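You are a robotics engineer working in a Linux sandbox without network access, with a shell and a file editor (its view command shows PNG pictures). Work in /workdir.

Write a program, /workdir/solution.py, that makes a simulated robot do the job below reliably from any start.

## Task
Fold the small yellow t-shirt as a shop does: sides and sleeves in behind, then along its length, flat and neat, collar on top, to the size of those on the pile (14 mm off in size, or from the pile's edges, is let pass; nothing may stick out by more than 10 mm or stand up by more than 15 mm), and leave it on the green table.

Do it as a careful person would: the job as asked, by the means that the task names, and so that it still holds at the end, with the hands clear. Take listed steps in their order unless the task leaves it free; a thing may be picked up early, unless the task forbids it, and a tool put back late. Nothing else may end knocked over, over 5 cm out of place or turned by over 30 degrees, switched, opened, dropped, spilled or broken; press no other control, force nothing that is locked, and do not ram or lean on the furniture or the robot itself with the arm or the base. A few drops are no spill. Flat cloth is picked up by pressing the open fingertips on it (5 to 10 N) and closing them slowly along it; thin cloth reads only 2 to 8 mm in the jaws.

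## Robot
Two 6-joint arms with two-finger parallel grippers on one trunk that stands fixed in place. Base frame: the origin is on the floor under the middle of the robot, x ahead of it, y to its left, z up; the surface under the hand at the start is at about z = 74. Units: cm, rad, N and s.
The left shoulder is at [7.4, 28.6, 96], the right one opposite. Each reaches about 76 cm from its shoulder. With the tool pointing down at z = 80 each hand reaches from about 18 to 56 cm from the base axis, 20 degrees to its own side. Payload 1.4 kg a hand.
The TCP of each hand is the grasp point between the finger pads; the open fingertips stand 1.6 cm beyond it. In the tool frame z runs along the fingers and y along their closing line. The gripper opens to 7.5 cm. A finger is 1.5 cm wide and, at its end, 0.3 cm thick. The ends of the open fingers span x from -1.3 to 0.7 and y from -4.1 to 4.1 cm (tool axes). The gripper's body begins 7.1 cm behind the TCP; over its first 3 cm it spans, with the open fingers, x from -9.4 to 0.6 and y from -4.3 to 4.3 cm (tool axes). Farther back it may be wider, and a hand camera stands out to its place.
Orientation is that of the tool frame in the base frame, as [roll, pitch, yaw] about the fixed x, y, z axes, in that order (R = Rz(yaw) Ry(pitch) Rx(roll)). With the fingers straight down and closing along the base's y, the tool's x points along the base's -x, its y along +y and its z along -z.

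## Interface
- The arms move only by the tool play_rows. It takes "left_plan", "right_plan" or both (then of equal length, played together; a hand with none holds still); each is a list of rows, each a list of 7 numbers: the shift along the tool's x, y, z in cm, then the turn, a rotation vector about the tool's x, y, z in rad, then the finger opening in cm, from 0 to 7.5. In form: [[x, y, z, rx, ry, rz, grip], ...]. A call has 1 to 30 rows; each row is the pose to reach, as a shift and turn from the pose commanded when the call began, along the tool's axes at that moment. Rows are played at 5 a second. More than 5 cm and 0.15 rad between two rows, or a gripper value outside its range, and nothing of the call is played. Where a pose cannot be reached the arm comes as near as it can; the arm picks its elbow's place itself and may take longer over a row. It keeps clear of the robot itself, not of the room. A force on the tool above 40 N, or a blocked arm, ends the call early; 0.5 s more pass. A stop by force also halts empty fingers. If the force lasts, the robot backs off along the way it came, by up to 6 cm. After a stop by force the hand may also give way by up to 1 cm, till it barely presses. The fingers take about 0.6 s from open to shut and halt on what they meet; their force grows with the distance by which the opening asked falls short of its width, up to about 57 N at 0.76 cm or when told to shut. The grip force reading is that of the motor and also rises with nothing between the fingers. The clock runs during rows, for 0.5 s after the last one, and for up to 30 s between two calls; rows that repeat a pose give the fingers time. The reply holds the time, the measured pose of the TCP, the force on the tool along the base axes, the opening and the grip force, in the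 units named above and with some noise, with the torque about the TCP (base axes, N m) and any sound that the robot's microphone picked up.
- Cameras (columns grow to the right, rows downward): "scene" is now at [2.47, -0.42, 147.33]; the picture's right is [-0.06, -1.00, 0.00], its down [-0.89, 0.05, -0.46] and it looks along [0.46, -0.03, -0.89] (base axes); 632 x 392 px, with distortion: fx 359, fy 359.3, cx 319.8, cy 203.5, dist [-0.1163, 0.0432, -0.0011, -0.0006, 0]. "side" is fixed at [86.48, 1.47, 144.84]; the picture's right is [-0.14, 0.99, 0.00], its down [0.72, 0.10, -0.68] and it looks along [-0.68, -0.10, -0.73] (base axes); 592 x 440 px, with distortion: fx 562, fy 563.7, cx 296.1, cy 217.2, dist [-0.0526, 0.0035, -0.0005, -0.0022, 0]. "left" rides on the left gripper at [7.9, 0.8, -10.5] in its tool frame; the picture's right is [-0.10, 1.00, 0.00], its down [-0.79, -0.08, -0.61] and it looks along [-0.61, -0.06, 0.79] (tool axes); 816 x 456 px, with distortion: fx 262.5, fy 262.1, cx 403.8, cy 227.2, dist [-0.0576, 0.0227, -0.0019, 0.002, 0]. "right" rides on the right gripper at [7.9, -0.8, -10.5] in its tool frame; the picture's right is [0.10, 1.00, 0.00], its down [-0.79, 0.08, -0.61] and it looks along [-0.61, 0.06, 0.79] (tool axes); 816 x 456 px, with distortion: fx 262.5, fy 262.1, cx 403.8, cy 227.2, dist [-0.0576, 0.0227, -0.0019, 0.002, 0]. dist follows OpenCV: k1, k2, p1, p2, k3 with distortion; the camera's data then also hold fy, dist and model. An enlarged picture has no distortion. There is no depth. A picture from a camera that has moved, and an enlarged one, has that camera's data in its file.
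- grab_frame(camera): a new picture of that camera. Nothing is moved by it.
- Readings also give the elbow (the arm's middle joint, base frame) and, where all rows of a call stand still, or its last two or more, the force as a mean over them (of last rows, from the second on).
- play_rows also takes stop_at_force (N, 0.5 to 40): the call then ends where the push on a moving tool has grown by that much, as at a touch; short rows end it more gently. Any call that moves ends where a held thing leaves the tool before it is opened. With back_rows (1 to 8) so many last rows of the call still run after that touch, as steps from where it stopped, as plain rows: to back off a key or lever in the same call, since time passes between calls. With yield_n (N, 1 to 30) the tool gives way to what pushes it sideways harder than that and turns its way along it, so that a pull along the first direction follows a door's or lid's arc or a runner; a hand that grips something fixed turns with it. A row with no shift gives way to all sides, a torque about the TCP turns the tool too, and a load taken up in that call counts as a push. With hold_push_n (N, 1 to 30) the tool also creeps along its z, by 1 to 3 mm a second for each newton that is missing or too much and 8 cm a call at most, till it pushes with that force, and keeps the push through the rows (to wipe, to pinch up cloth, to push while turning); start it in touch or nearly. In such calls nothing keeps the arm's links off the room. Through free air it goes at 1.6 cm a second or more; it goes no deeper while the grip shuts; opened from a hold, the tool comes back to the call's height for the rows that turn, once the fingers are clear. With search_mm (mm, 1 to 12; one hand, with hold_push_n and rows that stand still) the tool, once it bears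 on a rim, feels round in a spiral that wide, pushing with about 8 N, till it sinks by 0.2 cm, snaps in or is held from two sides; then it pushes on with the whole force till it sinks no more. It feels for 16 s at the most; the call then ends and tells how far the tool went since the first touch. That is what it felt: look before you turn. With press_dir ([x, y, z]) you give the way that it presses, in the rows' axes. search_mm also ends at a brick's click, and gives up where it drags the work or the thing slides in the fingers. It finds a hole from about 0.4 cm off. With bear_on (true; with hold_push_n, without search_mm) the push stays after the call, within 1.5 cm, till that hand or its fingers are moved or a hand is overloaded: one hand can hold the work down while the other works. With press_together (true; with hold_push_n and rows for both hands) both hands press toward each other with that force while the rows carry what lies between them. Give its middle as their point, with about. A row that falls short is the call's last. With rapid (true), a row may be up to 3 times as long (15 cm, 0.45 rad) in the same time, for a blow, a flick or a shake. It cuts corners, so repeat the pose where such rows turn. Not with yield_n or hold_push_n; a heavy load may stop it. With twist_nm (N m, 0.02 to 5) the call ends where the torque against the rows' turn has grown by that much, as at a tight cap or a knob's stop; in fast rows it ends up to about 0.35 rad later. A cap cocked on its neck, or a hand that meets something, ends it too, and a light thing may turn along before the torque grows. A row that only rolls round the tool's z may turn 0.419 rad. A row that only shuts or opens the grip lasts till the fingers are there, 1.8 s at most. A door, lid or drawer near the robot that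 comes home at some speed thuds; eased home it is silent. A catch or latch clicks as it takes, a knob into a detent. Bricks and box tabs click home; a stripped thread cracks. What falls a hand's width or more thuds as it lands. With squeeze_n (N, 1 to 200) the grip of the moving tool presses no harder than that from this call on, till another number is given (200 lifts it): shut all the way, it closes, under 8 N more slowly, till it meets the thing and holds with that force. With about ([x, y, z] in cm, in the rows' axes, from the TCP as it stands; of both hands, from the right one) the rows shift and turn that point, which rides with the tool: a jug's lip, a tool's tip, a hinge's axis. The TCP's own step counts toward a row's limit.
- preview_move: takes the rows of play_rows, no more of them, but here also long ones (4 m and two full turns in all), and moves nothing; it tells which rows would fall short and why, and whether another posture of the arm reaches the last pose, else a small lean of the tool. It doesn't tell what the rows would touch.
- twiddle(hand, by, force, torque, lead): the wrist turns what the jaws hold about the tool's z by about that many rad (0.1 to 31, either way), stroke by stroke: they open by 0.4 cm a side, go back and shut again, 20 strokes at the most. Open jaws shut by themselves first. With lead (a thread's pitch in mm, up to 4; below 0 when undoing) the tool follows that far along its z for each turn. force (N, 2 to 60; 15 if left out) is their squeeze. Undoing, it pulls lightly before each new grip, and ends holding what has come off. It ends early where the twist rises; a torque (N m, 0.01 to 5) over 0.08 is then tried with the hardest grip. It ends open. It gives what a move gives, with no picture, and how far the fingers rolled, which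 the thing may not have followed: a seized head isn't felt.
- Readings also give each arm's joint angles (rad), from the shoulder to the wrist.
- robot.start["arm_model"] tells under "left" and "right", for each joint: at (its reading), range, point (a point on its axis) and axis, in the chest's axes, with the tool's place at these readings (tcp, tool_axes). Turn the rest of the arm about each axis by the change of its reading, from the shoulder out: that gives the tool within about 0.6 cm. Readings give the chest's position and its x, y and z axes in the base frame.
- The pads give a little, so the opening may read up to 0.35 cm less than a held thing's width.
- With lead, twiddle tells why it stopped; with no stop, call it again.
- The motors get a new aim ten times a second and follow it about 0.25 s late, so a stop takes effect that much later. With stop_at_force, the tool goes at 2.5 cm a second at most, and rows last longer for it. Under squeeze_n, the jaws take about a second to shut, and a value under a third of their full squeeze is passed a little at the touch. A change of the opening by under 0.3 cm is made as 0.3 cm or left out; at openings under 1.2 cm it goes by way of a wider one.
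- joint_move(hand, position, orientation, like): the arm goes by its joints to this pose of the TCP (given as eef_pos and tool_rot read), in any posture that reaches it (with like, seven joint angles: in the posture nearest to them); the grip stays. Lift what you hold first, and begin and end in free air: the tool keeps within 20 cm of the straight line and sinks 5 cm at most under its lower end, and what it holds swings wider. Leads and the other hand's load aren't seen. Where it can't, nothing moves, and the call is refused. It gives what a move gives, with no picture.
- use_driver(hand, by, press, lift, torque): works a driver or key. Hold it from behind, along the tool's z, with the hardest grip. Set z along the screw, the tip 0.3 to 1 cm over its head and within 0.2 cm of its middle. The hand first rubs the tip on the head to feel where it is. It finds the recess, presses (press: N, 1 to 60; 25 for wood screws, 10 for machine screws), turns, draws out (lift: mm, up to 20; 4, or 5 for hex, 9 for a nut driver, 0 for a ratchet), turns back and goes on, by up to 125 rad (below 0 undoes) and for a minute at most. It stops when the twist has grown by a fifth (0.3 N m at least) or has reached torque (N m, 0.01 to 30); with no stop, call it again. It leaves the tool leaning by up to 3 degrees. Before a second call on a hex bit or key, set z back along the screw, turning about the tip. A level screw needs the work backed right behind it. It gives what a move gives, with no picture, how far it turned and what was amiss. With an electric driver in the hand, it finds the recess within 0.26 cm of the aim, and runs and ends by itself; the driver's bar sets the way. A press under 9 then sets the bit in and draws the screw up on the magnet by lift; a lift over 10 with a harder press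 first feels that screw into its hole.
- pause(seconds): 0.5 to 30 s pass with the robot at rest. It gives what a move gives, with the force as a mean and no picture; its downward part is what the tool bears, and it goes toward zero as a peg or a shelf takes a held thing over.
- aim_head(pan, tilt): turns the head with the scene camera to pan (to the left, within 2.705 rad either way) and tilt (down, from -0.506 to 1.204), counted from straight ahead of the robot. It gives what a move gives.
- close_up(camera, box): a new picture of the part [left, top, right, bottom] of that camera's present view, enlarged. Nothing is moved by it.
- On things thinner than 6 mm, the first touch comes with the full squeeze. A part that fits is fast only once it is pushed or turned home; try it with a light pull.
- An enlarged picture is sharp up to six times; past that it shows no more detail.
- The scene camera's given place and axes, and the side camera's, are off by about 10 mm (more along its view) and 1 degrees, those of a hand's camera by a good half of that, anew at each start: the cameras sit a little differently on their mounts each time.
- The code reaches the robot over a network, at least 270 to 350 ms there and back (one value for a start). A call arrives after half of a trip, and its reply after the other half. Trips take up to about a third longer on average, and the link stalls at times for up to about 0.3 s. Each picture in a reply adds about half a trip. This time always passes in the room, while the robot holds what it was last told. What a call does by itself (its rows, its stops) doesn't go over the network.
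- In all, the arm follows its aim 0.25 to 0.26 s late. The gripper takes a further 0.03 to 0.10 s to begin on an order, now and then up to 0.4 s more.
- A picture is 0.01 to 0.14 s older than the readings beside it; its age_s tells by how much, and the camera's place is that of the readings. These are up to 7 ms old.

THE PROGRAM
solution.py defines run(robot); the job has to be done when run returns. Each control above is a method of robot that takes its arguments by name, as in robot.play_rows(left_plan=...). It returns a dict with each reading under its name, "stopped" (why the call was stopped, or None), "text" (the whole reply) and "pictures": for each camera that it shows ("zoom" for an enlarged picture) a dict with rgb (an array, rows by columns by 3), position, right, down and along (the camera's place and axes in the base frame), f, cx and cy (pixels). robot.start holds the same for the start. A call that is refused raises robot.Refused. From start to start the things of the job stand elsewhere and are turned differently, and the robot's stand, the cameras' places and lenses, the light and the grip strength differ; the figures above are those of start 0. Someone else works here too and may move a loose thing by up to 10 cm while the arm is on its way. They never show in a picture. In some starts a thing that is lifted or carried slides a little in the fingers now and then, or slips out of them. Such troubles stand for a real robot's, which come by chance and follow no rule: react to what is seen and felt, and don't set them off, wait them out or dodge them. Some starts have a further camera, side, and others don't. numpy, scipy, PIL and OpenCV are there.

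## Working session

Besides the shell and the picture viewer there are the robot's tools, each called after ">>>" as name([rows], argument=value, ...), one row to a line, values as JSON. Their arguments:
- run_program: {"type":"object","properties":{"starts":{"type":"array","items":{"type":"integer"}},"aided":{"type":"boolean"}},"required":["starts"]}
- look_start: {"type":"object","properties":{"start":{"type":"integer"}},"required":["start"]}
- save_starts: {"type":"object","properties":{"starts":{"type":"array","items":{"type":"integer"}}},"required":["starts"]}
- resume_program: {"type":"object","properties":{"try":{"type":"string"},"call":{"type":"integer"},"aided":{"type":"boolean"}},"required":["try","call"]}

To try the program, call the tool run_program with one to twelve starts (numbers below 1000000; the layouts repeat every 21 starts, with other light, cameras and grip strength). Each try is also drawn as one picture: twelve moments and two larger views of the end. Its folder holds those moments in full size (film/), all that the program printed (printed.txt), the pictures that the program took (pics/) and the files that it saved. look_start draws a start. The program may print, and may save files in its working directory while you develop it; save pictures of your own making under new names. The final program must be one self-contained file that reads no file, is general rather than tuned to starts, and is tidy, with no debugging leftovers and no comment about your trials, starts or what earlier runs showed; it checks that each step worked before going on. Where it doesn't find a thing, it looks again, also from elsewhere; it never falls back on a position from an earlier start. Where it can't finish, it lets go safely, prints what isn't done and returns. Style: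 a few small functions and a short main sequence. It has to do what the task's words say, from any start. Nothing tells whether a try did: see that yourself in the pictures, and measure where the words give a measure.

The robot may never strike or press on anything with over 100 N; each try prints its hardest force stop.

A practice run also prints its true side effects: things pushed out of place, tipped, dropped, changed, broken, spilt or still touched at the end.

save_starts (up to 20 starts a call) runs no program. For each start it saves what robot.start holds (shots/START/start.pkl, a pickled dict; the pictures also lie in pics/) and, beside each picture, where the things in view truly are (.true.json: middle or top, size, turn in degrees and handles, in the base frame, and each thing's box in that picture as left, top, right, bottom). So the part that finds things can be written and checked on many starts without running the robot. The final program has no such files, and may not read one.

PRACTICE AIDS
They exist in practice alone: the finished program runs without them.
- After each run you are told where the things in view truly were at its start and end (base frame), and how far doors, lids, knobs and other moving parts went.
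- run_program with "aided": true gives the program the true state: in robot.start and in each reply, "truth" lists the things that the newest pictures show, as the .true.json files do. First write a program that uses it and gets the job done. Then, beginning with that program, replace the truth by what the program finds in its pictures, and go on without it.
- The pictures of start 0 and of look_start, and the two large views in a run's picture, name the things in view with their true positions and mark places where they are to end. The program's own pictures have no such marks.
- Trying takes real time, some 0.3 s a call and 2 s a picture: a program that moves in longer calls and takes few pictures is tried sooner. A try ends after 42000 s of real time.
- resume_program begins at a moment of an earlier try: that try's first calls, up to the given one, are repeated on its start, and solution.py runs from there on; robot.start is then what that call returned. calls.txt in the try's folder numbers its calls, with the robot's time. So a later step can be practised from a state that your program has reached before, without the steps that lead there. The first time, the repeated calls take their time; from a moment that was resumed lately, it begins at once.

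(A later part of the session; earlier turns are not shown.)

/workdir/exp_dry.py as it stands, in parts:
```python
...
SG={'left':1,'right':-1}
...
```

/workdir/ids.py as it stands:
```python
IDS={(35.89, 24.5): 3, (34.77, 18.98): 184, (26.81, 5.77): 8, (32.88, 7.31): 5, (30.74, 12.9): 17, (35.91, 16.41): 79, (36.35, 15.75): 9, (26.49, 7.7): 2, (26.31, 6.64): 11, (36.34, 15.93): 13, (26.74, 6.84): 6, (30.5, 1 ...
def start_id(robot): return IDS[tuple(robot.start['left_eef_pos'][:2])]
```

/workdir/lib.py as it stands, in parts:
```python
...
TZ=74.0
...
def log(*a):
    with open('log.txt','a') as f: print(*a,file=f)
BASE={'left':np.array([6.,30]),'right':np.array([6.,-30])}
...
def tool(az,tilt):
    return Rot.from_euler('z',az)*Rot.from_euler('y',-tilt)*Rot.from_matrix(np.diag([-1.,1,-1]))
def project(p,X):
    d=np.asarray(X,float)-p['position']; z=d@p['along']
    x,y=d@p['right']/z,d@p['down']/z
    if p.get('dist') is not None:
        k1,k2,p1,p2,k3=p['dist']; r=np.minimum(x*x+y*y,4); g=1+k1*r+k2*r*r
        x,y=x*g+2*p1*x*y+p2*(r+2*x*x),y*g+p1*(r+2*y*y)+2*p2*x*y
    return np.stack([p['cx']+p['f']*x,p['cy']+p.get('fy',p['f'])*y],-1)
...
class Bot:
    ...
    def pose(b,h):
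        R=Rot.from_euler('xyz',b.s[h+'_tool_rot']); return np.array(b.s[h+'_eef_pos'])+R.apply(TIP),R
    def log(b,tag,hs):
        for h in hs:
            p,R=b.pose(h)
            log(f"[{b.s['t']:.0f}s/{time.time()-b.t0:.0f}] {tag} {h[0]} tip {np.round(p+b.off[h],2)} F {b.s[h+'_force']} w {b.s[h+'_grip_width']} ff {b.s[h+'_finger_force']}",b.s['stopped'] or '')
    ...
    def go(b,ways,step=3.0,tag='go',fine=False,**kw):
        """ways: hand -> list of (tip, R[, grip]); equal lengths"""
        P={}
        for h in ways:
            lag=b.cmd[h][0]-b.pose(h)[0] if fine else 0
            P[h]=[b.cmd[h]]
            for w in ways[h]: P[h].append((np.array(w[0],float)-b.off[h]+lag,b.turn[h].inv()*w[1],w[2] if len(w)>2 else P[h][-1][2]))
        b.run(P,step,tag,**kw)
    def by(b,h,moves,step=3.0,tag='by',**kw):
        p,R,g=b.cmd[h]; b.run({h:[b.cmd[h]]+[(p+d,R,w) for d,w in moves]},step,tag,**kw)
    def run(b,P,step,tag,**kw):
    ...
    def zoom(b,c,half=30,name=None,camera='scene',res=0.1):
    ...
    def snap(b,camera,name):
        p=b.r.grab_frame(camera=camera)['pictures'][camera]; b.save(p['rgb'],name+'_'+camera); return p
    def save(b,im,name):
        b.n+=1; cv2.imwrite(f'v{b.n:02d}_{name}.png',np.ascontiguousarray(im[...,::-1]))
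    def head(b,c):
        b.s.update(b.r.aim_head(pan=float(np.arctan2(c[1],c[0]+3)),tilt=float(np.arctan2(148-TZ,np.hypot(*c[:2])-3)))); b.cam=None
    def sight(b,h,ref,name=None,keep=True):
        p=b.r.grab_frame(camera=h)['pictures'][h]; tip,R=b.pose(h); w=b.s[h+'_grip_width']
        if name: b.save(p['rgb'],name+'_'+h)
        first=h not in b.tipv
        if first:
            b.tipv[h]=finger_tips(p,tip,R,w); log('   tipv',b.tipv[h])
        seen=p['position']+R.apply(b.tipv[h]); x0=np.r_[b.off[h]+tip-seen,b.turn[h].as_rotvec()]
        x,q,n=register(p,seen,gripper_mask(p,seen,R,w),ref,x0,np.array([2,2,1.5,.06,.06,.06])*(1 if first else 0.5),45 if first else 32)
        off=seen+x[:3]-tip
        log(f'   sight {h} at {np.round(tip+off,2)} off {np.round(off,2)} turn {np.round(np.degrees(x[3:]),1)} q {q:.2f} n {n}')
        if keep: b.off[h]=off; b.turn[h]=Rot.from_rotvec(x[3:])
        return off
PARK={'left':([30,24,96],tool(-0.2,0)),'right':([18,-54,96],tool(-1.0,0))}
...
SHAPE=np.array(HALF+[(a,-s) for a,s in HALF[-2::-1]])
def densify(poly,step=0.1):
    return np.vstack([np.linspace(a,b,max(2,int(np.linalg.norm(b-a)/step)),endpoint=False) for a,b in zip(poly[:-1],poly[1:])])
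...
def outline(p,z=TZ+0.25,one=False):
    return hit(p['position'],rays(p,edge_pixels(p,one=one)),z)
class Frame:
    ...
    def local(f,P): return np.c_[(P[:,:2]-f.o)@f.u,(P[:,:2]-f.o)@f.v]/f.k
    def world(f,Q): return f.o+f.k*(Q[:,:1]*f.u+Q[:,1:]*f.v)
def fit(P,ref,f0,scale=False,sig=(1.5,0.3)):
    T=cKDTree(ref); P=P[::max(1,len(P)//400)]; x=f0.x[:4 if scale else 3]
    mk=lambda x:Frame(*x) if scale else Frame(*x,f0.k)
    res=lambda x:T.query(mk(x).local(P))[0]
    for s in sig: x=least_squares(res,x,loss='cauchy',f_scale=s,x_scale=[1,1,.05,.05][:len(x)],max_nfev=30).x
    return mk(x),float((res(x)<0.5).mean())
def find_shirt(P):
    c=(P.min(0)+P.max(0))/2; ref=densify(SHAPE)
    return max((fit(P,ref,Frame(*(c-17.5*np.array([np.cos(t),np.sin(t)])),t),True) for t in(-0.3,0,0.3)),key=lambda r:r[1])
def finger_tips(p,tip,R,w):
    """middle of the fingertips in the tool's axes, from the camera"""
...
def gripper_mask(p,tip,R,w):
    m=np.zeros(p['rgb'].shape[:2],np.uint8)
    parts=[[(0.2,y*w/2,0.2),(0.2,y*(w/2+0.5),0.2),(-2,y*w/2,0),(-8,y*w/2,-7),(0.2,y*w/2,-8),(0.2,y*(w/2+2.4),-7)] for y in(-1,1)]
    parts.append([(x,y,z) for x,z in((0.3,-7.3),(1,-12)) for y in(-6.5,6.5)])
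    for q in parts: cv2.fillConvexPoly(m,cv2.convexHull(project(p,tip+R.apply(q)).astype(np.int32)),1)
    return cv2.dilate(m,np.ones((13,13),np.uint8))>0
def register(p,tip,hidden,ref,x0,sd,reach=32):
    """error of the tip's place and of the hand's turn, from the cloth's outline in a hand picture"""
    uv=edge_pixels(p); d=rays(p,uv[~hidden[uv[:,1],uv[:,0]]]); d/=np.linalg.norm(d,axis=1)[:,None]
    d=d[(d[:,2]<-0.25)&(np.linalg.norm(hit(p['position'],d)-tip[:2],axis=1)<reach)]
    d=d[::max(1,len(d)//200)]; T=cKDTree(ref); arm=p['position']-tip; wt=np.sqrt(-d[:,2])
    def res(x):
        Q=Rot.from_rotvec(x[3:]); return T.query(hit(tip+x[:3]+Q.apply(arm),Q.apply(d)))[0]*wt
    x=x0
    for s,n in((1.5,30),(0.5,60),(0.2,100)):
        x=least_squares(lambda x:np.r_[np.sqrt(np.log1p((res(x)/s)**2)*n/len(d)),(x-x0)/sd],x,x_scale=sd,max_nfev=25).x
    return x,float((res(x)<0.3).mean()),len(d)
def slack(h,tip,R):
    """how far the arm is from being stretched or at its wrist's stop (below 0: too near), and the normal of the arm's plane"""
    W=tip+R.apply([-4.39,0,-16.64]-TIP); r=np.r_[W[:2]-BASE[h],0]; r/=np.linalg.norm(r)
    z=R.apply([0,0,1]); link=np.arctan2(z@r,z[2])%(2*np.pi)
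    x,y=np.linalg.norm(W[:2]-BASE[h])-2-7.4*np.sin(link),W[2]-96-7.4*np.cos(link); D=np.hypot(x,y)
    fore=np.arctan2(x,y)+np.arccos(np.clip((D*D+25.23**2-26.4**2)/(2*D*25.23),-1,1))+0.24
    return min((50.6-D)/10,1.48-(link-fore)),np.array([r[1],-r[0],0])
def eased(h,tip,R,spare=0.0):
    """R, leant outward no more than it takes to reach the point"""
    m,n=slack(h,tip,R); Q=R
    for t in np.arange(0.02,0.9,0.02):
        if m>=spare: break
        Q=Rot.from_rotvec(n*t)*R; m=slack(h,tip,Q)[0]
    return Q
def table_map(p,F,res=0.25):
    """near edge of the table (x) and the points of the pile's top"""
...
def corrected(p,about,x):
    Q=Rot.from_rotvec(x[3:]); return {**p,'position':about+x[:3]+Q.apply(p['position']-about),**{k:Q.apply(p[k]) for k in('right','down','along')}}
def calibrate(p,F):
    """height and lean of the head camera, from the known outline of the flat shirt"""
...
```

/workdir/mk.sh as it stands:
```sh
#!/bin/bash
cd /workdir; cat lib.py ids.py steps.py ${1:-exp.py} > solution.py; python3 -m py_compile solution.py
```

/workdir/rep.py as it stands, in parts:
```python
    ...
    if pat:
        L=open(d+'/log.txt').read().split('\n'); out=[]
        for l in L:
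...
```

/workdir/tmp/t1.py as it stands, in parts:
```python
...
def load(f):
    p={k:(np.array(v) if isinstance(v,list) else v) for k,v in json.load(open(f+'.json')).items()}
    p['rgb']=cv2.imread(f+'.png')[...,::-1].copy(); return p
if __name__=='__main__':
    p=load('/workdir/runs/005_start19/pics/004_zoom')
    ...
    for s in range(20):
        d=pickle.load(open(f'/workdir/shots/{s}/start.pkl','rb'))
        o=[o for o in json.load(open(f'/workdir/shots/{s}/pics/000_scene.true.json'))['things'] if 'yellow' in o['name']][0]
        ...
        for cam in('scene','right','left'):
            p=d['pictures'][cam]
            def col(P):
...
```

View /workdir/tmp/a.png

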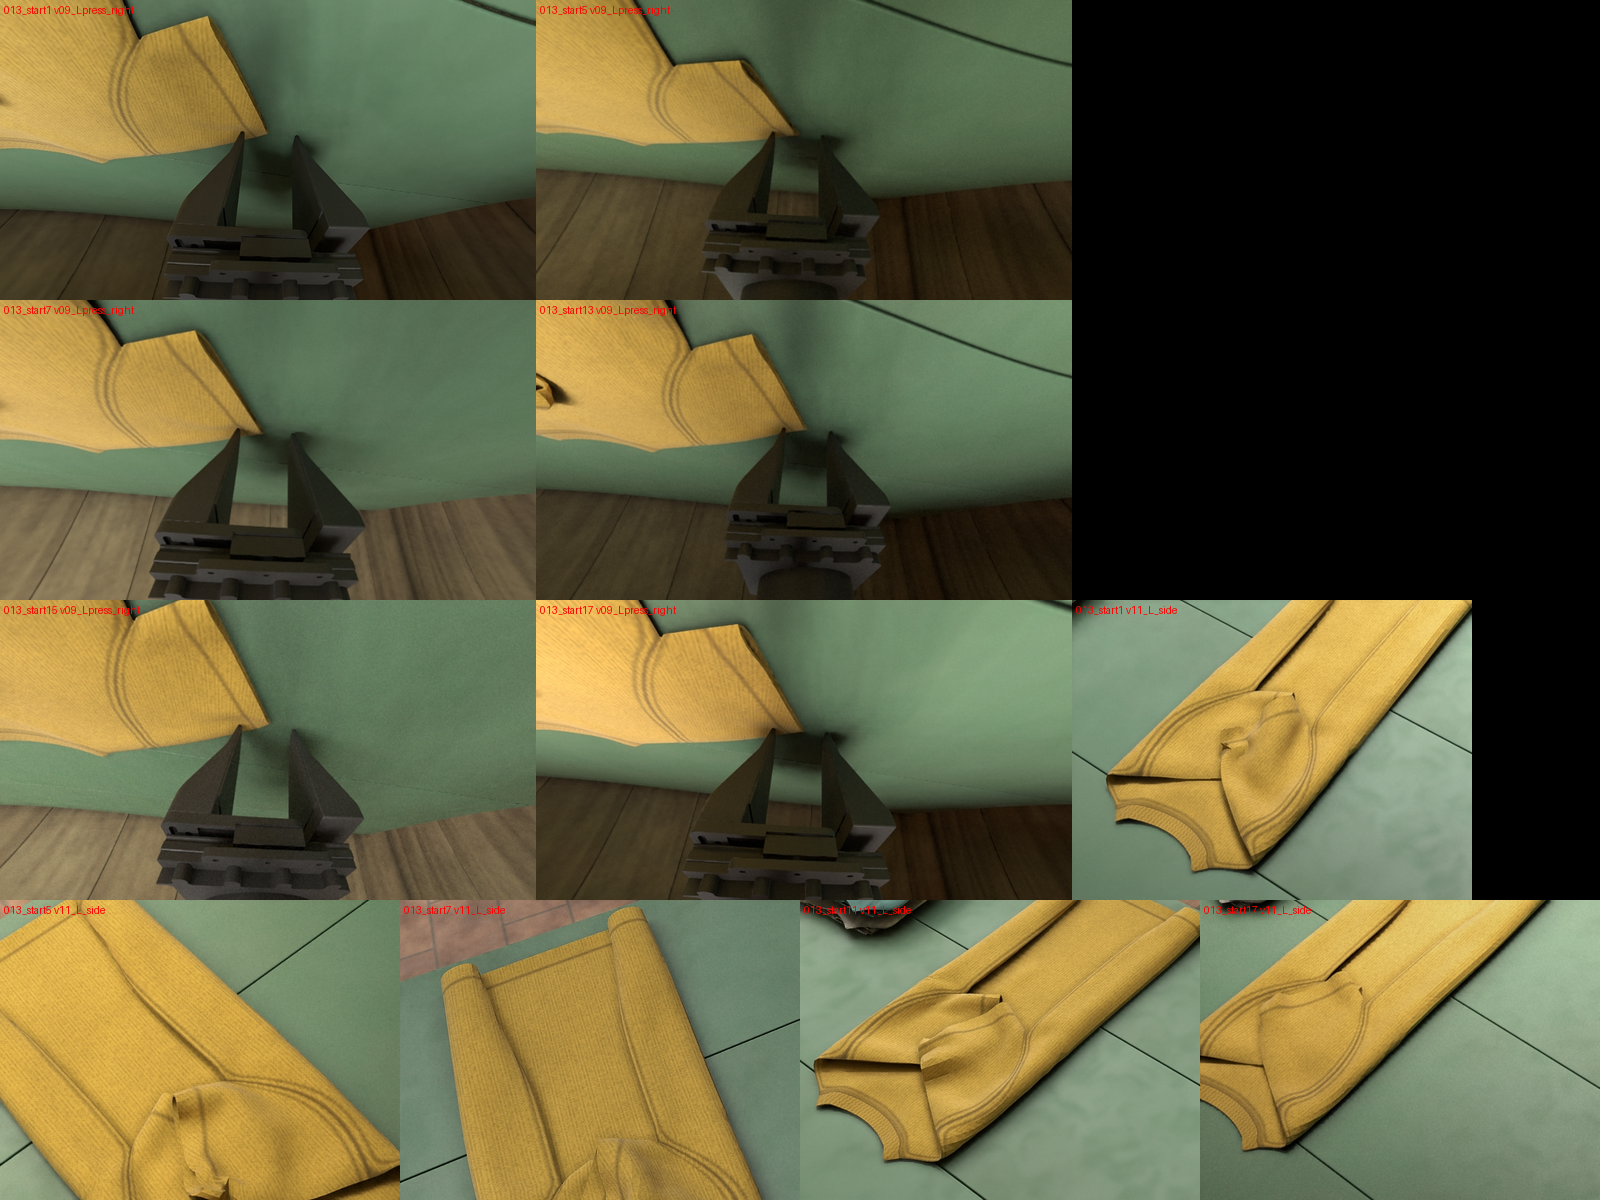

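```bash
cd /workdir && cat > tmp/t_touch.py <<'E'
import sys,re,glob; sys.path.insert(0,'/workdir/tmp')
from t1 import *
def mount(s,h):
    d=pickle.load(open(f'/workdir/shots/{s}/start.pkl','rb')); p=d['pictures'][h]; R=Rot.from_euler('xyz',d[h+'_tool_rot']).as_matrix()
    return R.T@np.array([p['right'],p['down'],p['along']]).T
def match(d,name):
    im=cv2.imread(glob.glob(f'{d}/v*_{name}.png')[0])
    for f in sorted(glob.glob(f'{d}/pics/*_{name.split("_")[-1]}.png')):
        o=cv2.imread(f)
        if o.shape==im.shape and np.abs(o.astype(int)-im).mean()<1: return load(f[:-4])
nums=lambda t:np.array([float(x) for x in re.findall(r'-?\d+\.?\d*',t)])
if __name__=='__main__':
  for s in (1,3,5,7,11,13,15,17):
    d=f'/workdir/runs/013_start{s}'; T=open(d+'/log.txt').read(); M=mount(s,'right'); tipv=nums(re.search(r'tipv (.*)',T)[1]); out=[]
    for nm,rel,sg in(('R','A',-1),('L','B',1)):
        p=match(d,nm+'press_right'); R=Rot.from_matrix(np.array([p['right'],p['down'],p['along']]).T@M.T)
        F=Frame(*nums(re.search(rf'RELOOK {rel} \[(.*?)\]',T)[1])); seg=T[T.index(f'FOLD {sg} '):]
        sl=re.findall(r'sight right at .*? off \[(.*?)\] turn \[(.*?)\]',seg)[1]; turn=np.radians(nums(sl[1]))
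        tip=nums(re.findall(r'(?:press|more) r tip \[(.*?)\]',seg[:seg.index('shut')])[-1])
        seen=p['position']+R.apply(tipv); x0=np.r_[tip[:2]-seen[:2],TZ+0.1-seen[2],turn]
        for reach in(12,25):
            x,q,n=register(p,seen,gripper_mask(p,seen,R,3.9),F.world(densify(SHAPE)),x0,np.array([1,1,.1,.03,.03,.03]),reach)
            o=(Rot.from_rotvec(x[3:])*R).apply([0,sg,0])*2
            out.append(f'{F.local((seen+x[:3]-o)[None])[0]} q{q:.2f}')
        out.append(f'by off {F.local((tip-o)[None])[0]} z{tip[2]-74:.1f} |')
    print(s,*out)
E
python3 tmp/t_touch.py
```

```text
1 [ 26.02 -19.59] q1.00 [ 26.02 -19.63] q1.00 by off [ 26.19 -19.41] z0.0 | [26.67 19.65] q0.96 [26.67 19.65] q0.96 by off [26.12 19.3 ] z0.2 |
3 [ 25.99 -19.47] q1.00 [ 25.98 -19.48] q1.00 by off [ 26.06 -19.45] z-0.1 | [27.04 19.84] q1.00 [27.04 19.84] q1.00 by off [26.87 20.  ] z0.2 |
5 [ 26.04 -19.45] q1.00 [ 26.05 -19.46] q1.00 by off [ 26.14 -19.59] z0.2 | [26.71 19.46] q1.00 [26.71 19.46] q1.00 by off [26.82 19.81] z0.4 |
7 [ 26.11 -19.67] q1.00 [ 26.12 -19.67] q1.00 by off [ 26.29 -19.67] z0.1 | [26.36 19.65] q0.96 [26.36 19.65] q0.96 by off [26.49 19.68] z-0.1 |
11 [ 26.32 -19.32] q0.99 [ 26.32 -19.33] q0.99 by off [ 26.42 -19.52] z0.2 | [26.07 19.71] q1.00 [26.07 19.71] q1.00 by off [26.39 19.71] z-0.0 |
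13 [ 26.14 -19.57] q1.00 [ 26.13 -19.59] q0.98 by off [ 26.17 -19.43] z0.2 | [26.93 19.77] q1.00 [26.93 19.77] q1.00 by off [26.3  19.47] z0.2 |
15 [ 26.24 -19.28] q1.00 [ 26.24 -19.31] q1.00 by off [ 26.05 -19.54] z-0.1 | [26.99 19.46] q0.98 [26.99 19.46] q0.98 by off [26.23 19.32] z0.3 |
17 [ 26.15 -19.39] q1.00 [ 26.16 -19.38] q1.00 by off [ 26.11 -19.45] z0.0 | [26.74 19.24] q1.00 [26.74 19.24] q1.00 by off [26.57 19.6 ] z0.5 |
```

```bash
cd /workdir && cp steps.py tmp/steps_013.py && cp lib.py tmp/lib_013.py && python3 - <<'E'
import re
L=open('lib.py').read()
a=L.index("    def sight(b,h"); z=L.index("PARK={")
L=L[:a]+'''    def sight(b,h,ref,name=None,keep=True,reach=32,touch=False):
        p=b.r.grab_frame(camera=h)['pictures'][h]; tip,R=b.pose(h); w=b.s[h+'_grip_width']
        if name: b.save(p['rgb'],name+'_'+h)
        first=h not in b.tipv
        if first:
            b.tipv[h]=finger_tips(p,tip,R,w); log('   tipv',h,b.tipv[h])
        seen=p['position']+R.apply(b.tipv[h]); x0=np.r_[b.off[h]+tip-seen,b.turn[h].as_rotvec()]
        sd=np.array([2,2,1.5,.06,.06,.06])*(1 if first else 0.5)
        if touch: x0[2],sd[2]=TZ+0.1-seen[2],0.1
        x,q,n=register(p,seen,gripper_mask(p,seen,R,w),ref,x0,sd,55 if first else reach)
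        off=seen+x[:3]-tip
        log(f'   sight {h} {name or ""} at {np.round(tip+off,2)} off {np.round(off,2)} turn {np.round(np.degrees(x[3:]),1)} q {q:.2f} n {n}')
        if keep: b.off[h]=off; b.turn[h]=Rot.from_rotvec(x[3:])
        return tip+off
'''+L[z:]
L=L.replace('''    def by(b,h,moves,step=3.0,tag='by',**kw):
        p,R,g=b.cmd[h]; b.run({h:[b.cmd[h]]+[(p+d,R,w) for d,w in moves]},step,tag,**kw)''','''    def by(b,moves,step=3.0,tag='by',**kw):
        b.run({h:[b.cmd[h]]+[(b.cmd[h][0]+d,b.cmd[h][1],w) for d,w in moves[h]] for h in moves},step,tag,**kw)''')
L=L.replace("d=d[::max(1,len(d)//200)]; T=cKDTree(ref)","if len(d)<20: return x0,0.0,len(d)\n    d=d[::max(1,len(d)//200)]; T=cKDTree(ref)")
open('lib.py','w').write(L)
E
cat > steps.py <<'E'
UP=np.array([0,0,1.]); I=Rot.identity(); H='right'; SG={'left':1,'right':-1}
class Lost(Exception): pass
def V(v): return np.r_[v,0]
def park(b): b.go({h:[PARK[h]] for h in PARK},4.5)
def view(b,F,name=None,half=26):
    P=outline(b.zoom(F(17,0),half,name),TZ+0.4); return P[np.linalg.norm(P-F(17,0)[:2],axis=1)<36]
def survey(b):
    park(b); b.head([48,-12]); p=b.r.grab_frame(camera='scene')['pictures']['scene']; b.cam=p
    P=outline(p,one=True); c=(P.min(0)+P.max(0))/2; z=b.zoom(c,27,'start'); F,q=find_shirt(outline(z,TZ+0.4,True)); b.fix=calibrate(z,F)
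    b.ref=outline(corrected(z,*b.fix),TZ+0.4,True); F,q=fit(b.ref,densify(SHAPE),Frame(*F.x[:3]))
    b.edge,pile=table_map(corrected(p,*b.fix),F); b.pile=pile[:,1].max(); b.F=F
    log('SURVEY',F.x,round(q,2),'edge',round(b.edge,1),'pile',round(b.pile,1))
    d=F(16,0)[:2]-BASE['left']; az=np.arctan2(d[1],d[0]); d=V(d/np.linalg.norm(d))
    b.go({'left':[(F(16,0,11)-d*15,tool(az,0.35))]},4.5); b.sight('left',b.ref,'first')
    b.go({'left':[PARK['left']]},4.5)
    b.go({H:[(F(12,0,14),tool(F.th,0.1))]},4.5); b.sight(H,b.ref)
def track(b,P,F,keep=lambda a,s:a>-99,ref=None):
    ref=b.F.local(b.ref) if ref is None else ref; ref=ref[keep(*ref.T)]; return fit(P[keep(*F.local(P).T)],ref,F,sig=(1.5,0.6,0.25))
def relook(b,F,name,keep=lambda a,s:a>-99):
    park(b); P=view(b,F,name,28); G,q=track(b,P,F,keep); b.F,b.ref=G,P
    log('   RELOOK',name,G.x,'off',G.x-F.x,round(q,2)); return G
def back(R): z=R.apply([0,0,1]); return -z*[1,1,0]/abs(z[2])
def touch(b,G,w):
    b.go({h:[(P+UP*2,R)] for h,(P,R) in G.items()},1,'near',fine=True)
    b.go({h:[(P+UP*0.5,R),(P-UP*1.2+back(R)*1.2,R)] for h,(P,R) in G.items()},0.8,'press',fine=True)
    for i in range(2):
        light={h:back(R)-UP for h,(P,R) in G.items() if b.s[h+'_force'][2]<4.5}
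        if light: b.by({h:[(d*.5,w),(d,w)] for h,d in light.items()},tag='more')
def press(b,G,w,tol=None,name=None,reach=32):
    b.go({h:[(P+UP*8,R,w),(P+UP*4,R)] for h,(P,R) in G.items()},4,'over')
    for h in G: b.sight(h,b.ref,name and name+'over',reach=reach)
    todo=dict(G); got={}
    for i in range(3):
        touch(b,todo,w)
        if tol is None: return {h:b.at(h) for h in G}
        got.update({h:b.sight(h,b.ref,name+'press',False,12,True) for h in todo}); miss={h:(G[h][0]-got[h])*[1,1,0] for h in todo}; log('   MISS',miss)
        todo={h:(todo[h][0]+miss[h],G[h][1]) for h in todo if np.linalg.norm(miss[h])>tol*(1+i*.5)}
        if not todo or i==2: return got
        b.go({h:[(b.at(h)+UP*1,R),(b.at(h)+UP*3.5,R)] for h,(P,R) in todo.items()},1.5,'again')
def between(F,G,k,about):
    """the frame part way from F to G, turning about the shirt's point `about`"""
    th=F.th+(G.th-F.th)*k; c=F(*about)[:2]*(1-k)+G(*about)[:2]*k
    return Frame(*(c-Frame(0,0,th)(*about)[:2]),th)
def slide(b,stops,at,turn,name,w=7.5,speed=1.5,keep=lambda a,s:a>-99):
    F=b.F; G=stops[-1]; log('SLIDE',F.x,'to',G.x); t=0 if turn else max(aim(H,f(*at),f.th,least=0) for f in[F]+stops)
    pose=lambda F:eased(H,F(*at),tool(F.th+turn,t),0.1 if turn else 0)
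    got=F.local(press(b,{H:(F(*at),pose(F))},w)[H][None])[0]; lag=b.cmd[H][0]-b.pose(H)[0]; z=b.at(H)[2]-TZ; lag[:2]=0; way=[]
    for f,g in zip([F]+stops,stops):
        n=int(max(abs(g.th-f.th)*20,np.linalg.norm(g(*at)-f(*at)))/speed)+1; way+=[between(f,g,k/n,at) for k in range(1,n+1)]
    b.go({H:[(f(*got,z)+lag,pose(f)) for f in way]},3,'slide')
    rest=(G(*got)-b.at(H))*[1,1,0]
    if np.linalg.norm(rest)>0.5: b.by({H:[(rest,w)]},1,'rest')
    b.go({H:[(b.at(H)+UP*1,pose(G)),(b.at(H)+UP*8,pose(G))]},3,'lift')
    return relook(b,G,name,keep)
def side_line(P,F,sg):
    """where the fold lies at the hem and at the shoulder; nan where it is hidden"""
    a,s=F.local(P).T; s=s*sg; k=(s>4)&(s<13.8)
    at=lambda t,d=1.5:np.median(s[k&(np.abs(a-t)<d)]) if (k&(np.abs(a-t)<d)).sum()>4 else np.nan
    log('      prof',np.array([at(t) for t in range(3,32,4)]).round(1))
    return np.array([at(2.5),at(28.5,2.5)])
def pinch(b,G,w,name,pin=1.6,n=6,reach=32):
    """G: hand -> place of the inner finger, turn of the tool, side of the outer finger"""
    out={h:R.apply([0,sg,0]) for h,(P,R,sg) in G.items()}
    got=press(b,{h:(P+out[h]*w/2,R) for h,(P,R,sg) in G.items()},w,0.45,name,reach)
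    b.by({h:[(-out[h]*pin*(w-g)/2,g) for g in list(np.linspace(w,0,n+1)[1:])+[0]] for h in G},tag='shut')
    b.go({h:[(b.at(h)+UP*2,G[h][1])] for h in G},3,'up'); held(b,G)
    return {h:got[h]-out[h]*w/2 for h in G}
def held(b,hs):
    if min(b.s[h+'_grip_width'] for h in hs)<0.04:
        for h in hs: b.snap(h,'lost')
        raise Lost()
def settle(b,G,tol=0.3,n=2,tag='settle'):
    for i in range(n):
        b.go({h:[G[h]] for h in G},1.0,tag,fine=True)
        G={h:G[h] for h in G if np.linalg.norm((b.at(h)-G[h][0])*[1,1,0.5])>=tol}
        if not G: break
def aim(h,P,az,L=I,most=0.6,least=0.1):
    for t in np.arange(least,most+0.01,0.05):
        if slack(h,P,L*tool(az,t))[0]>0.08: break
    return t
def release(b,ways,sweep=False):
    M={}
    for h,way in ways.items():
        bk=-b.cmd[h][1].apply([0,0,1]); bk=way*(bk@way)+UP*bk[2]
        M[h]=[(UP*0.3,1.0),(UP*0.6+way*0.5,1.6),(UP*0.9+way*5,1.6),(UP*7+way*7,1.6)] if sweep else [(UP*0.5,1.0),(UP*1.2+bk*0.5,2.0),(UP*1.5+bk*3,2.0),(UP*6+bk*4,2.0)]
    b.by(M,2.3,'free')
def side_fold(b,sg,want=(8.15,8.15),a=25.9,s=19.4,w=4.0,dip=2.0,lean=0.45,high=0.55,z=1.5,yaw=0.0,end=(-0.3,1.7),up=3.0,name='side'):
    F=b.F; fl=np.mean(want); L=lambda k:Rot.from_rotvec(V(F.u)*sg*lean*k)
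    t0=aim(H,F(a,sg*(s+2),1),F.th+yaw); t1=aim(H,F(a+1.5,sg*(2*fl-s),3),F.th,L(1),0.5)
    R=lambda k,l=0.3:L(k*l)*tool(F.th+yaw*(1-k),min(0.6,t0+(t1-t0)*k+0.3*np.sin(np.pi*k)))
    log('FOLD',sg,'tilts',round(t0,2),round(t1,2),a,s,'dip',dip,'high',high,'yaw',yaw,'lean',lean,'end',end,'up',up)
    b.go({H:[(F(a,sg*(2*fl-s),9),R(1,.6),w)]},4.5); b.sight(H,b.ref); place=b.off[H],b.turn[H]
    got=F.local(pinch(b,{H:(F(a,sg*s),R(0),sg)},w,name)[H][None])[0]; a,s=got[0],abs(got[1])
    r=s-fl; arc=lambda t:(F(a-dip*np.interp(t/np.pi,[0,.5,.8,1],[0,.55,1,.8]),sg*(fl+(r-3.5*t/np.pi)*np.cos(t)),1.5+(z+up-1.5)*t/np.pi+high*r*np.sin(t)),R(t/np.pi))
    b.go({H:[arc(t) for t in(0.6,1.0,1.4)]},3,'rise'); held(b,[H])
    keep=lambda a,s:(sg*s<5)
    F2,q=track(b,view(b,F),F,keep); log('   PICK',got,'shift',F2.x-F.x,round(q,2)); F=F2
    b.off[H],b.turn[H]=place
    b.go({H:[arc(t) for t in(1.8,2.2,2.55,2.85)]},3,'fall')
    b.go({H:[(F(a+0.2,sg*(2*fl-s+2.6),z+up),R(1))]},1.5,'land',fine=True)
    for i in range(5):
        P=view(b,F); F,q=track(b,P,F,keep); line=side_line(P,F,sg); A,S=F.local(b.at(H)[None])[0]*[1,sg]
        log('   HELD',round(A-a,2),round(S-(2*fl-s),2),'z',round(b.at(H)[2]-TZ,1),'LINE',line,round(q,2))
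        e=line[0]-(want[0]-0.1)
        if not e>0.25 or i==4: break
        d=min(1.2,e/1.9); settle(b,{H:(F(A+d,sg*(S-0.35*d),z+up),R(1))})
    settle(b,{H:(F(a+end[0],sg*(2*fl-s+end[1]),z),R(1,1))}); A,S=F.local(b.at(H)[None])[0]*[1,sg]; log('   END',round(A-a,2),round(S-(2*fl-s),2))
    release(b,{H:-sg*V(F.v)}); F=relook(b,F,name,keep); line=side_line(b.ref,F,sg); log('   DONE',name,line)
    oblique(b,F(24,0),name+'_side')
    return line
def length_fold(b,strip,az=(60,120),inner=(2.0,1.85),w=4.5,lean=0.45,z=2.6,gap=0.6,sweep=False,name='E'):
    F=b.F; A,S=strip.T; side=lambda h,lo,hi:np.median(SG[h]*S[(A>lo)&(A<hi)&(SG[h]*S>5)])
    top={h:side(h,27,32) for h in SG}; low={h:side(h,2,8) for h in SG}; log('LAST',F.x,az,inner,'lean',lean,'sweep',sweep,top,low)
    def R(h,k,l): return Rot.from_rotvec(-V(F.v)*l)*tool(F.th-SG[h]*np.radians(az[0]+(az[1]-az[0])*k),0.6)
    b.go({h:[(np.array([39,F(5,SG[h]*11)[1],TZ+11]),R(h,1,lean),w)] for h in SG},4.5)
    for h in SG: b.sight(h,b.ref,name+'pre')
    place={h:(b.off[h],b.turn[h]) for h in SG}
    got=pinch(b,{h:(F(34.9-0.44*(top[h]-5.9)-inner[0],SG[h]*(top[h]-inner[1])),R(h,0,0),SG[h]) for h in SG},w,name,reach=14)
    got={h:F.local(got[h][None])[0] for h in SG}; log('   PICK',got)
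    for h in SG: b.snap(h,name+'up')
    keep=lambda a,s:a<13; F0=F; hz=11
    b.go({h:[(F(got[h][0]-0.5,got[h][1]-SG[h]*0.3,k*hz),R(h,0,0.25*k)) for k in(0.5,1)] for h in SG},1.5,'lift'); held(b,SG)
    for i in range(3):
        P=view(b,F0,name+'_lift'); Q=F.local(P); hem=np.percentile(Q[np.abs(Q[:,1])<6,0],10)
        F,q=track(b,P,Frame(*F(hem,0)[:2],F.th),keep,strip); short=b.edge+1.0-F.o[0]; log('   HEM',F.x,round(q,2),'short',round(short,1))
        if short<0: break
        hz+=short+0.8; b.go({h:[(F0(got[h][0]-0.5,got[h][1]-SG[h]*0.3,hz),R(h,0,0.3))] for h in SG},1.5,'lift')
    oblique(b,F(15,0),name+'_lift_side',22)
    to={h:np.array([35.9+gap-got[h][0],got[h][1]+SG[h]*(low[h]-top[h])]) for h in SG}; mid=(35.9+gap)/2-0.5
    def arc(h,t):
        k=t/np.pi; r=mid-to[h][0]; s=got[h][1]+(to[h][1]-got[h][1])*k-SG[h]*0.4*np.sin(t)
        return F(mid+r*np.cos(t)*(0.85+0.15*np.cos(t)**2),s,z+(r-z+1)*np.sin(t)),R(h,k,0.25+(lean-0.25)*k)
    for h in SG: b.off[h],b.turn[h]=(b.off[h]+place[h][0])/2,place[h][1]
    b.go({h:[arc(h,t) for t in(1.3,1.6)] for h in SG},2,'top'); held(b,SG); oblique(b,F(15,0),name+'_top_side',22)
    F2,q=track(b,view(b,F,name+'_top'),F,lambda a,s:a<10,strip); log('   TOP shift',F2.x-F.x,round(q,2))
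    if q>0.6: F=F2
    for h in SG: b.off[h]=place[h][0]
    b.go({h:[arc(h,t) for t in(1.9,2.2,2.5,2.8)] for h in SG},2,'fall')
    for h in SG: b.sight(h,F.world(strip[A<14]),name+'hover',False,13)
    settle(b,{h:arc(h,np.pi) for h in SG}); log('   END',{h:F.local(b.at(h)[None])[0] for h in SG},to)
    for h in SG: b.snap(h,name+'held')
    b.zoom(F(9,0),18,name+'_held'); oblique(b,F(9,0),name+'_held_side')
    unit=lambda d:d*[1,1,0]/np.hypot(*d[:2])
    release(b,{h:unit(-R(h,1,lean).apply([0,SG[h],0])) for h in SG},sweep); park(b)
    P=outline(b.zoom(F(9,0),15,name,res=0.05),TZ+0.8,True); oblique(b,F(9,0),name+'_side')
    Q=F.local(P); log('   FINAL rect',np.round(cv2.minAreaRect(P.astype(np.float32))[1],1),Q.min(0),Q.max(0))
    b.go({H:[(F(9,-22,7),tool(np.pi/2,0.6),7.5)]},4.5); b.snap(H,name+'low'); park(b)
def oblique(b,c,name,half=14):
    if 'side' not in b.r.start['pictures']: return
    p=b.r.start['pictures']['side']; u,v=project(p,c); k=half*p['f']/np.linalg.norm(c-p['position'])
    box=[int(max(0,u-k)),int(max(0,v-k)),int(min(p['rgb'].shape[1],u+k)),int(min(p['rgb'].shape[0],v+k))]
    if min(box[2]-box[0],box[3]-box[1])>30: b.save(b.r.close_up(camera='side',box=box)['pictures']['zoom']['rgb'],name)
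E
cat > exp.py <<'E'
def run(robot):
    i=[1,0,5,3,15,7,6,13,19,17,10,11].index(start_id(robot))
    b=Bot(robot); survey(b)
    try:
        slide(b,[Frame(b.edge+1.0,max(-21,b.pile+27),0)],(11,0),np.pi/2,'A')
        side_fold(b,-1,name='R')
        slide(b,[Frame(b.edge+1.0,max(-28,b.pile+12),0)],(17,1.5),0,'B',w=4)
        side_fold(b,1,z=2.2,yaw=0.15,name='L')
        strip=b.F.local(b.ref); b.head([48,0]); b.fix0=b.fix
        slide(b,[Frame(max(28,b.edge+1),0,0),Frame(28,0,0)],(16.5,0),0,'C',w=4,keep=lambda a,s:a>9)
        length_fold(b,strip,az=[(60,120),(60,90),(45,110)][i%3],sweep=i//3%2==1)
    except Lost: log('LOST'); b.snap('scene','lost')
E
./mk.sh; grep -n "aim_head\|def head" lib.py
```

```text
88:    def head(b,c):
89:        b.s.update(b.r.aim_head(pan=float(np.arctan2(c[1],c[0]+3)),tilt=float(np.arctan2(148-TZ,np.hypot(*c[:2])-3)))); b.cam=None
```

```bash
cd /workdir && sed -i 's/; b.head(\[48,0\]); b.fix0=b.fix//' exp.py && ./mk.sh
```

```text
(no output)
```

>>> run_program(starts=[1,0,5,3,15,7,6,13,19,17,10,11], aided=true)

```text
start 1: the program ran to its end; ended at 103 s after 66 calls; force stops 0; side effects: none; picture: runs/015_start1/film.png
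truly, at the start (base frame, cm): green table top [59.0, -30.0, 74.0], turned -90.0 degrees; small yellow t-shirt middle [46.5, -22.3, 74.2], its own corners (two of the hem, then the upper outer ends) [[30.6, -38.5, 74.2], [26.4, -11.9, 74.5], [51.8, -0.3, 74.3], [58.4, -41.6, 74.3]], the middle of its top edge [62.3, -19.8, 74.2], 100% lying open
truly, at the end (base frame, cm): green table top [59.0, -30.0, 74.0], turned -90.0 degrees; small yellow t-shirt middle [44.6, -23.6, 74.4], its own corners (two of the hem, then the upper outer ends) [[26.9, -31.9, 74.8], [27.1, -12.6, 74.3], [52.1, -5.5, 74.2], [52.0, -21.6, 75.7]], the middle of its top edge [60.4, -25.0, 74.2], 80% lying open

start 0: the program ran to its end; ended at 181 s after 115 calls; force stops 0; side effects: lt tee is still touched; picture: runs/015_start0/film.png
truly, at the start (base frame, cm): green table top [64.0, -30.0, 74.0], turned -90.0 degrees; small yellow t-shirt middle [52.1, -21.9, 74.2], its own corners (two of the hem, then the upper outer ends) [[35.4, -37.2, 74.2], [32.5, -10.4, 74.5], [58.6, -0.2, 74.3], [63.0, -41.7, 74.3]], the middle of its top edge [68.1, -20.2, 74.2], 100% lying open; folded teal t-shirt middle [41.4, -57.4, 77.0], turned -83.0 degrees; folded white t-shirt middle [42.6, -57.6, 75.0], turned -85.0 degrees
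truly, at the end (base frame, cm): green table top [64.0, -30.0, 74.0], turned -90.0 degrees; small yellow t-shirt middle [51.4, 0.5, 74.8], its own corners (two of the hem, then the upper outer ends) [[33.0, -3.4, 74.8], [34.2, 8.0, 74.8], [58.1, -2.2, 77.3], [61.3, 1.7, 74.7]], the middle of its top edge [67.1, -1.1, 74.3], 57% lying open

start 5: the program ran to its end; ended at 177 s after 113 calls; force stops 0; side effects: lt tee is still touched; picture: runs/015_start5/film.png
truly, at the start (base frame, cm): green table top [69.0, -30.0, 74.0], turned -90.0 degrees; small yellow t-shirt middle [57.2, -22.2, 74.2], its own corners (two of the hem, then the upper outer ends) [[40.0, -37.0, 74.2], [38.0, -10.1, 74.5], [64.3, -0.7, 74.3], [67.5, -42.4, 74.3]], the middle of its top edge [73.2, -21.0, 74.2], 100% lying open
truly, at the end (base frame, cm): green table top [69.0, -30.0, 74.0], turned -90.0 degrees; small yellow t-shirt middle [49.7, -1.6, 74.7], its own corners (two of the hem, then the upper outer ends) [[31.7, -5.3, 73.8], [32.2, 3.8, 74.9], [57.8, -4.8, 76.0], [57.8, 0.7, 75.5]], the middle of its top edge [65.5, -3.0, 74.2], 58% lying open

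start 3: the program crashed; ended at 152 s after 91 calls; force stops 0; side effects: none; picture: runs/015_start3/film.png
truly, at the start (base frame, cm): green table top [64.0, -20.0, 74.0], turned -90.0 degrees; small yellow t-shirt middle [52.7, -7.8, 74.2], its own corners (two of the hem, then the upper outer ends) [[33.0, -19.0, 74.2], [36.2, 7.7, 74.5], [63.9, 11.9, 74.3], [58.9, -29.7, 74.3]], the middle of its top edge [68.6, -9.8, 74.2], 100% lying open
truly, at the end (base frame, cm): green table top [64.0, -20.0, 74.0], turned -90.0 degrees; small yellow t-shirt middle [44.7, -0.6, 74.7], its own corners (two of the hem, then the upper outer ends) [[26.6, -6.4, 74.1], [27.3, 5.7, 74.4], [52.9, -1.8, 76.8], [53.2, 2.7, 74.9]], the middle of its top edge [60.7, -1.0, 74.2], 58% lying open; folded teal t-shirt middle [50.2, -47.1, 77.0], turned -120.0 degrees; folded white t-shirt middle [50.5, -48.2, 75.0], turned -123.0 degrees
Traceback (most recent call last):
  File "solution.py", line 389, in run
    length_fold(b,strip,az=[(60,120),(60,90),(45,110)][i%3],sweep=i//3%2==1)
    ~~~~~~~~~~~^^^^^^^^^^^^^^^^^^^^^^^^^^^^^^^^^^^^^^^^^^^^^^^^^^^^^^^^^^^^^
  File "solution.py", line 344, in length_fold
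    got=pinch(b,{h:(F(34.9-0.44*(top[h]-5.9)-inner[0],SG[h]*(top[h]-inner[1])),R(h,0,0),SG[h]) for h in SG},w,name,reach=14)
  File "solution.py", line 290, in pinch
    got=press(b,{h:(P+out[h]*w/2,R) for h,(P,R,sg) in G.items()},w,0.45,name,reach)
  File "solution.py", line 257, in press
    for h in G: b.sight(h,b.ref,name and name+'over',reach=reach)
                ~~~~~~~^^^^^^^^^^^^^^^^^^^^^^^^^^^^^^^^^^^^^^^^^^
  File "solution.py", line 99, in sight
    x,q,n=register(p,seen,gripper_mask(p,seen,R,w),ref,x0,sd,55 if first else reach)
          ~~~~~~~~^^^^^^^^^^^^^^^^^^^^^^^^^^^^^^^^^^^^^^^^^^^^^^^^^^^^^^^^^^^^^^^^^^
  File "solution.py", line 175, in register
    uv=edge_pixels(p); d=rays(p,uv[~hidden[uv[:,1],uv[:,0]]]); d/=np.linalg.norm(d,axis=1)[:,None]
                         ~~~~^^^^^^^^^^^^^^^^^^^^^^^^^^^^^^^^
  File "solution.py", line 117, in rays
    xy=cv2.undistortPoints(np.asarray(uv,float).reshape(-1,1,2),K,d).reshape(-1,2)
       ~~~~~~~~~~~~~~~~~~~^^^^^^^^^^^^^^^^^^^^^^^^^^^^^^^^^^^^^^^^^^
cv2.error: OpenCV(4.12.0) /io/opencv/modules/calib3d/src/undistort.dispatch.cpp:347: error: (-215:Assertion failed) CV_IS_MAT(_src) && CV_IS_MAT(_dst) && (_src->rows == 1 || _src->cols == 1) && (_dst->rows == 1 || _dst->cols == 1) && _src->cols + _src->rows - 1 == _dst->rows + _dst->cols - 1 && (CV_MAT_TYPE(_src->type) == CV_32FC2 || CV_MAT_TYPE(_src->type) == CV_64FC2) && (CV_MAT_TYPE(_dst->type) == CV_32FC2 || CV_MAT_TYPE(_dst->type) == CV_64FC2) in function 'cvUndistortPointsInternal'

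start 15: the program ran to its end; ended at 57 s after 35 calls; force stops 0; side effects: lt tee is still touched; picture: runs/015_start15/film.png
truly, at the start (base frame, cm): green table top [59.0, -20.0, 74.0], turned -90.0 degrees; small yellow t-shirt middle [45.2, -10.2, 74.2], its own corners (two of the hem, then the upper outer ends) [[28.9, -25.9, 74.2], [25.4, 0.8, 74.5], [51.1, 11.7, 74.3], [56.6, -29.7, 74.3]], the middle of its top edge [61.1, -8.1, 74.2], 100% lying open; folded teal t-shirt middle [38.4, -41.5, 77.0], turned -92.0 degrees; folded white t-shirt middle [39.2, -42.6, 75.0], turned -94.0 degrees
truly, at the end (base frame, cm): green table top [59.0, -20.0, 74.0], turned -90.0 degrees; small yellow t-shirt middle [44.4, -8.0, 74.2], its own corners (two of the hem, then the upper outer ends) [[25.6, -20.5, 74.2], [26.9, 6.3, 74.4], [54.1, 12.5, 74.2], [52.1, -28.0, 75.3]], the middle of its top edge [60.4, -8.8, 74.2], 100% lying open; folded teal t-shirt middle [38.4, -41.5, 77.0], turned -92.0 degrees; folded white t-shirt middle [39.2, -42.6, 75.0], turned -94.0 degrees

start 7: the program ran to its end; ended at 183 s after 114 calls; force stops 0; side effects: lt tee is still touched; picture: runs/015_start7/film.png
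truly, at the start (base frame, cm): green table top [64.0, -20.0, 74.0], turned -90.0 degrees; small yellow t-shirt middle [51.5, -11.9, 74.2], its own corners (two of the hem, then the upper outer ends) [[33.7, -25.9, 74.2], [32.8, 1.0, 74.5], [59.6, 9.3, 74.3], [60.9, -32.5, 74.3]], the middle of its top edge [67.5, -11.4, 74.2], 100% lying open
truly, at the end (base frame, cm): green table top [64.0, -20.0, 74.0], turned -90.0 degrees; small yellow t-shirt middle [47.3, 0.4, 74.7], its own corners (two of the hem, then the upper outer ends) [[28.9, -4.4, 74.8], [29.8, 6.0, 75.0], [55.2, -2.2, 76.4], [56.0, 3.9, 74.9]], the middle of its top edge [63.1, -1.2, 74.2], 57% lying open

start 6: the program ran to its end; ended at 116 s after 74 calls; force stops 0; side effects: none; picture: runs/015_start6/film.png
truly, at the start (base frame, cm): green table top [69.0, -30.0, 74.0], turned -90.0 degrees; small yellow t-shirt middle [57.9, -21.1, 74.2], its own corners (two of the hem, then the upper outer ends) [[43.3, -38.4, 74.2], [37.2, -12.2, 74.5], [61.7, 1.2, 74.3], [71.3, -39.5, 74.3]], the middle of its top edge [73.6, -17.4, 74.2], 100% lying open; folded teal t-shirt middle [48.0, -54.6, 77.0], turned -101.0 degrees; folded white t-shirt middle [48.6, -56.3, 75.0], turned -104.0 degrees
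truly, at the end (base frame, cm): green table top [69.0, -30.0, 74.0], turned -90.0 degrees; small yellow t-shirt middle [54.8, -23.4, 74.5], its own corners (two of the hem, then the upper outer ends) [[37.2, -32.3, 74.8], [36.2, -12.9, 74.3], [62.8, -4.5, 74.1], [63.3, -23.7, 75.5]], the middle of its top edge [70.8, -24.7, 74.2], 82% lying open

start 13: the program ran to its end; ended at 187 s after 114 calls; force stops 0; side effects: lt tee is still touched; picture: runs/015_start13/film.png
truly, at the start (base frame, cm): green table top [64.0, -20.0, 74.0], turned -90.0 degrees; small yellow t-shirt middle [54.9, -9.4, 74.2], its own corners (two of the hem, then the upper outer ends) [[35.6, -21.4, 74.2], [37.8, 5.4, 74.5], [65.2, 10.7, 74.3], [62.0, -31.0, 74.3]], the middle of its top edge [70.9, -10.7, 74.2], 100% lying open
truly, at the end (base frame, cm): green table top [64.0, -20.0, 74.0], turned -90.0 degrees; small yellow t-shirt middle [46.5, -0.4, 74.8], its own corners (two of the hem, then the upper outer ends) [[28.1, -4.2, 75.1], [29.2, 4.6, 75.3], [55.0, -2.2, 76.1], [55.5, 1.1, 75.0]], the middle of its top edge [62.3, -1.5, 74.3], 57% lying open; folded teal t-shirt middle [55.6, -51.1, 77.0], turned -79.0 degrees; folded white t-shirt middle [56.7, -51.1, 75.0], turned -81.0 degrees

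start 19: the program ran to its end; ended at 213 s after 136 calls; force stops 0; side effects: none; picture: runs/015_start19/film.png
truly, at the start (base frame, cm): green table top [59.0, -20.0, 74.0], turned -90.0 degrees; small yellow t-shirt middle [46.1, -10.9, 74.2], its own corners (two of the hem, then the upper outer ends) [[27.8, -24.3, 74.2], [27.9, 2.6, 74.5], [54.9, 10.0, 74.3], [54.8, -31.8, 74.3]], the middle of its top edge [62.1, -11.0, 74.2], 100% lying open; folded teal t-shirt middle [45.8, -46.3, 77.0], turned -70.0 degrees; folded white t-shirt middle [46.9, -46.2, 75.0], turned -73.0 degrees
truly, at the end (base frame, cm): green table top [59.0, -20.0, 74.0], turned -90.0 degrees; small yellow t-shirt middle [41.9, -1.2, 75.4], its own corners (two of the hem, then the upper outer ends) [[32.5, -7.0, 74.7], [33.3, 3.8, 75.3], [42.2, 3.2, 75.4], [41.6, -7.0, 75.0]], the middle of its top edge [33.6, -0.3, 74.7], 31% lying open; folded teal t-shirt middle [45.8, -46.3, 77.0], turned -70.0 degrees; folded white t-shirt middle [46.9, -46.2, 75.0], turned -73.0 degrees

start 17: the program ran to its end; ended at 182 s after 115 calls; force stops 0; side effects: lt tee is still touched; picture: runs/015_start17/film.png
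truly, at the start (base frame, cm): green table top [64.0, -20.0, 74.0], turned -90.0 degrees; small yellow t-shirt middle [56.2, -8.6, 74.2], its own corners (two of the hem, then the upper outer ends) [[37.4, -21.3, 74.2], [38.6, 5.6, 74.5], [65.8, 11.9, 74.3], [64.0, -29.9, 74.3]], the middle of its top edge [72.2, -9.3, 74.2], 100% lying open; folded teal t-shirt middle [42.1, -50.4, 77.0], turned -87.0 degrees
truly, at the end (base frame, cm): green table top [64.0, -20.0, 74.0], turned -90.0 degrees; small yellow t-shirt middle [47.7, -3.8, 74.7], its own corners (two of the hem, then the upper outer ends) [[29.1, -7.8, 74.7], [31.1, 4.2, 74.7], [55.5, -7.3, 76.3], [56.1, -0.8, 74.8]], the middle of its top edge [63.1, -6.1, 74.4], 56% lying open; folded teal t-shirt middle [42.1, -50.4, 77.0], turned -87.0 degrees; folded white t-shirt middle [43.1, -51.1, 75.0], turned -90.0 degrees

start 10: the program ran to its end; ended at 110 s after 70 calls; force stops 0; side effects: none; picture: runs/015_start10/film.png
truly, at the start (base frame, cm): green table top [69.0, -25.0, 74.0], turned -90.0 degrees; small yellow t-shirt middle [60.0, -14.9, 74.2], its own corners (two of the hem, then the upper outer ends) [[41.0, -27.3, 74.2], [42.6, -0.4, 74.5], [70.0, 5.4, 74.3], [67.4, -36.3, 74.3]], the middle of its top edge [76.0, -15.9, 74.2], 100% lying open; folded teal t-shirt middle [51.1, -51.1, 77.0], turned -101.0 degrees; folded white t-shirt middle [51.8, -52.8, 75.0], turned -104.0 degrees
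truly, at the end (base frame, cm): green table top [69.0, -25.0, 74.0], turned -90.0 degrees; small yellow t-shirt middle [54.1, -23.8, 74.6], its own corners (two of the hem, then the upper outer ends) [[36.8, -31.6, 74.8], [38.8, -12.1, 74.4], [59.7, -5.5, 74.3], [61.7, -23.8, 75.7]], the middle of its top edge [69.1, -23.3, 74.2], 75% lying open

start 11: the program ran to its end; ended at 223 s after 142 calls; force stops 0; side effects: none; picture: runs/015_start11/film.png
truly, at the start (base frame, cm): green table top [69.0, -30.0, 74.0], turned -90.0 degrees; small yellow t-shirt middle [55.9, -21.4, 74.2], its own corners (two of the hem, then the upper outer ends) [[40.6, -38.1, 74.2], [35.5, -11.7, 74.5], [60.6, 0.8, 74.3], [68.5, -40.3, 74.3]], the middle of its top edge [71.7, -18.4, 74.2], 100% lying open; folded teal t-shirt middle [47.9, -51.8, 77.0], turned -85.0 degrees; folded white t-shirt middle [49.1, -52.3, 75.0], turned -87.0 degrees
truly, at the end (base frame, cm): green table top [69.0, -30.0, 74.0], turned -90.0 degrees; small yellow t-shirt middle [45.5, 0.8, 75.5], its own corners (two of the hem, then the upper outer ends) [[36.8, -2.9, 74.6], [37.0, 5.9, 75.7], [42.6, 1.9, 74.8], [48.0, 0.1, 74.5]], the middle of its top edge [39.2, 2.5, 74.5], 29% lying open; folded teal t-shirt middle [47.9, -51.8, 77.0], turned -85.0 degrees; folded white t-shirt middle [49.1, -52.3, 75.0], turned -87.0 degrees
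```

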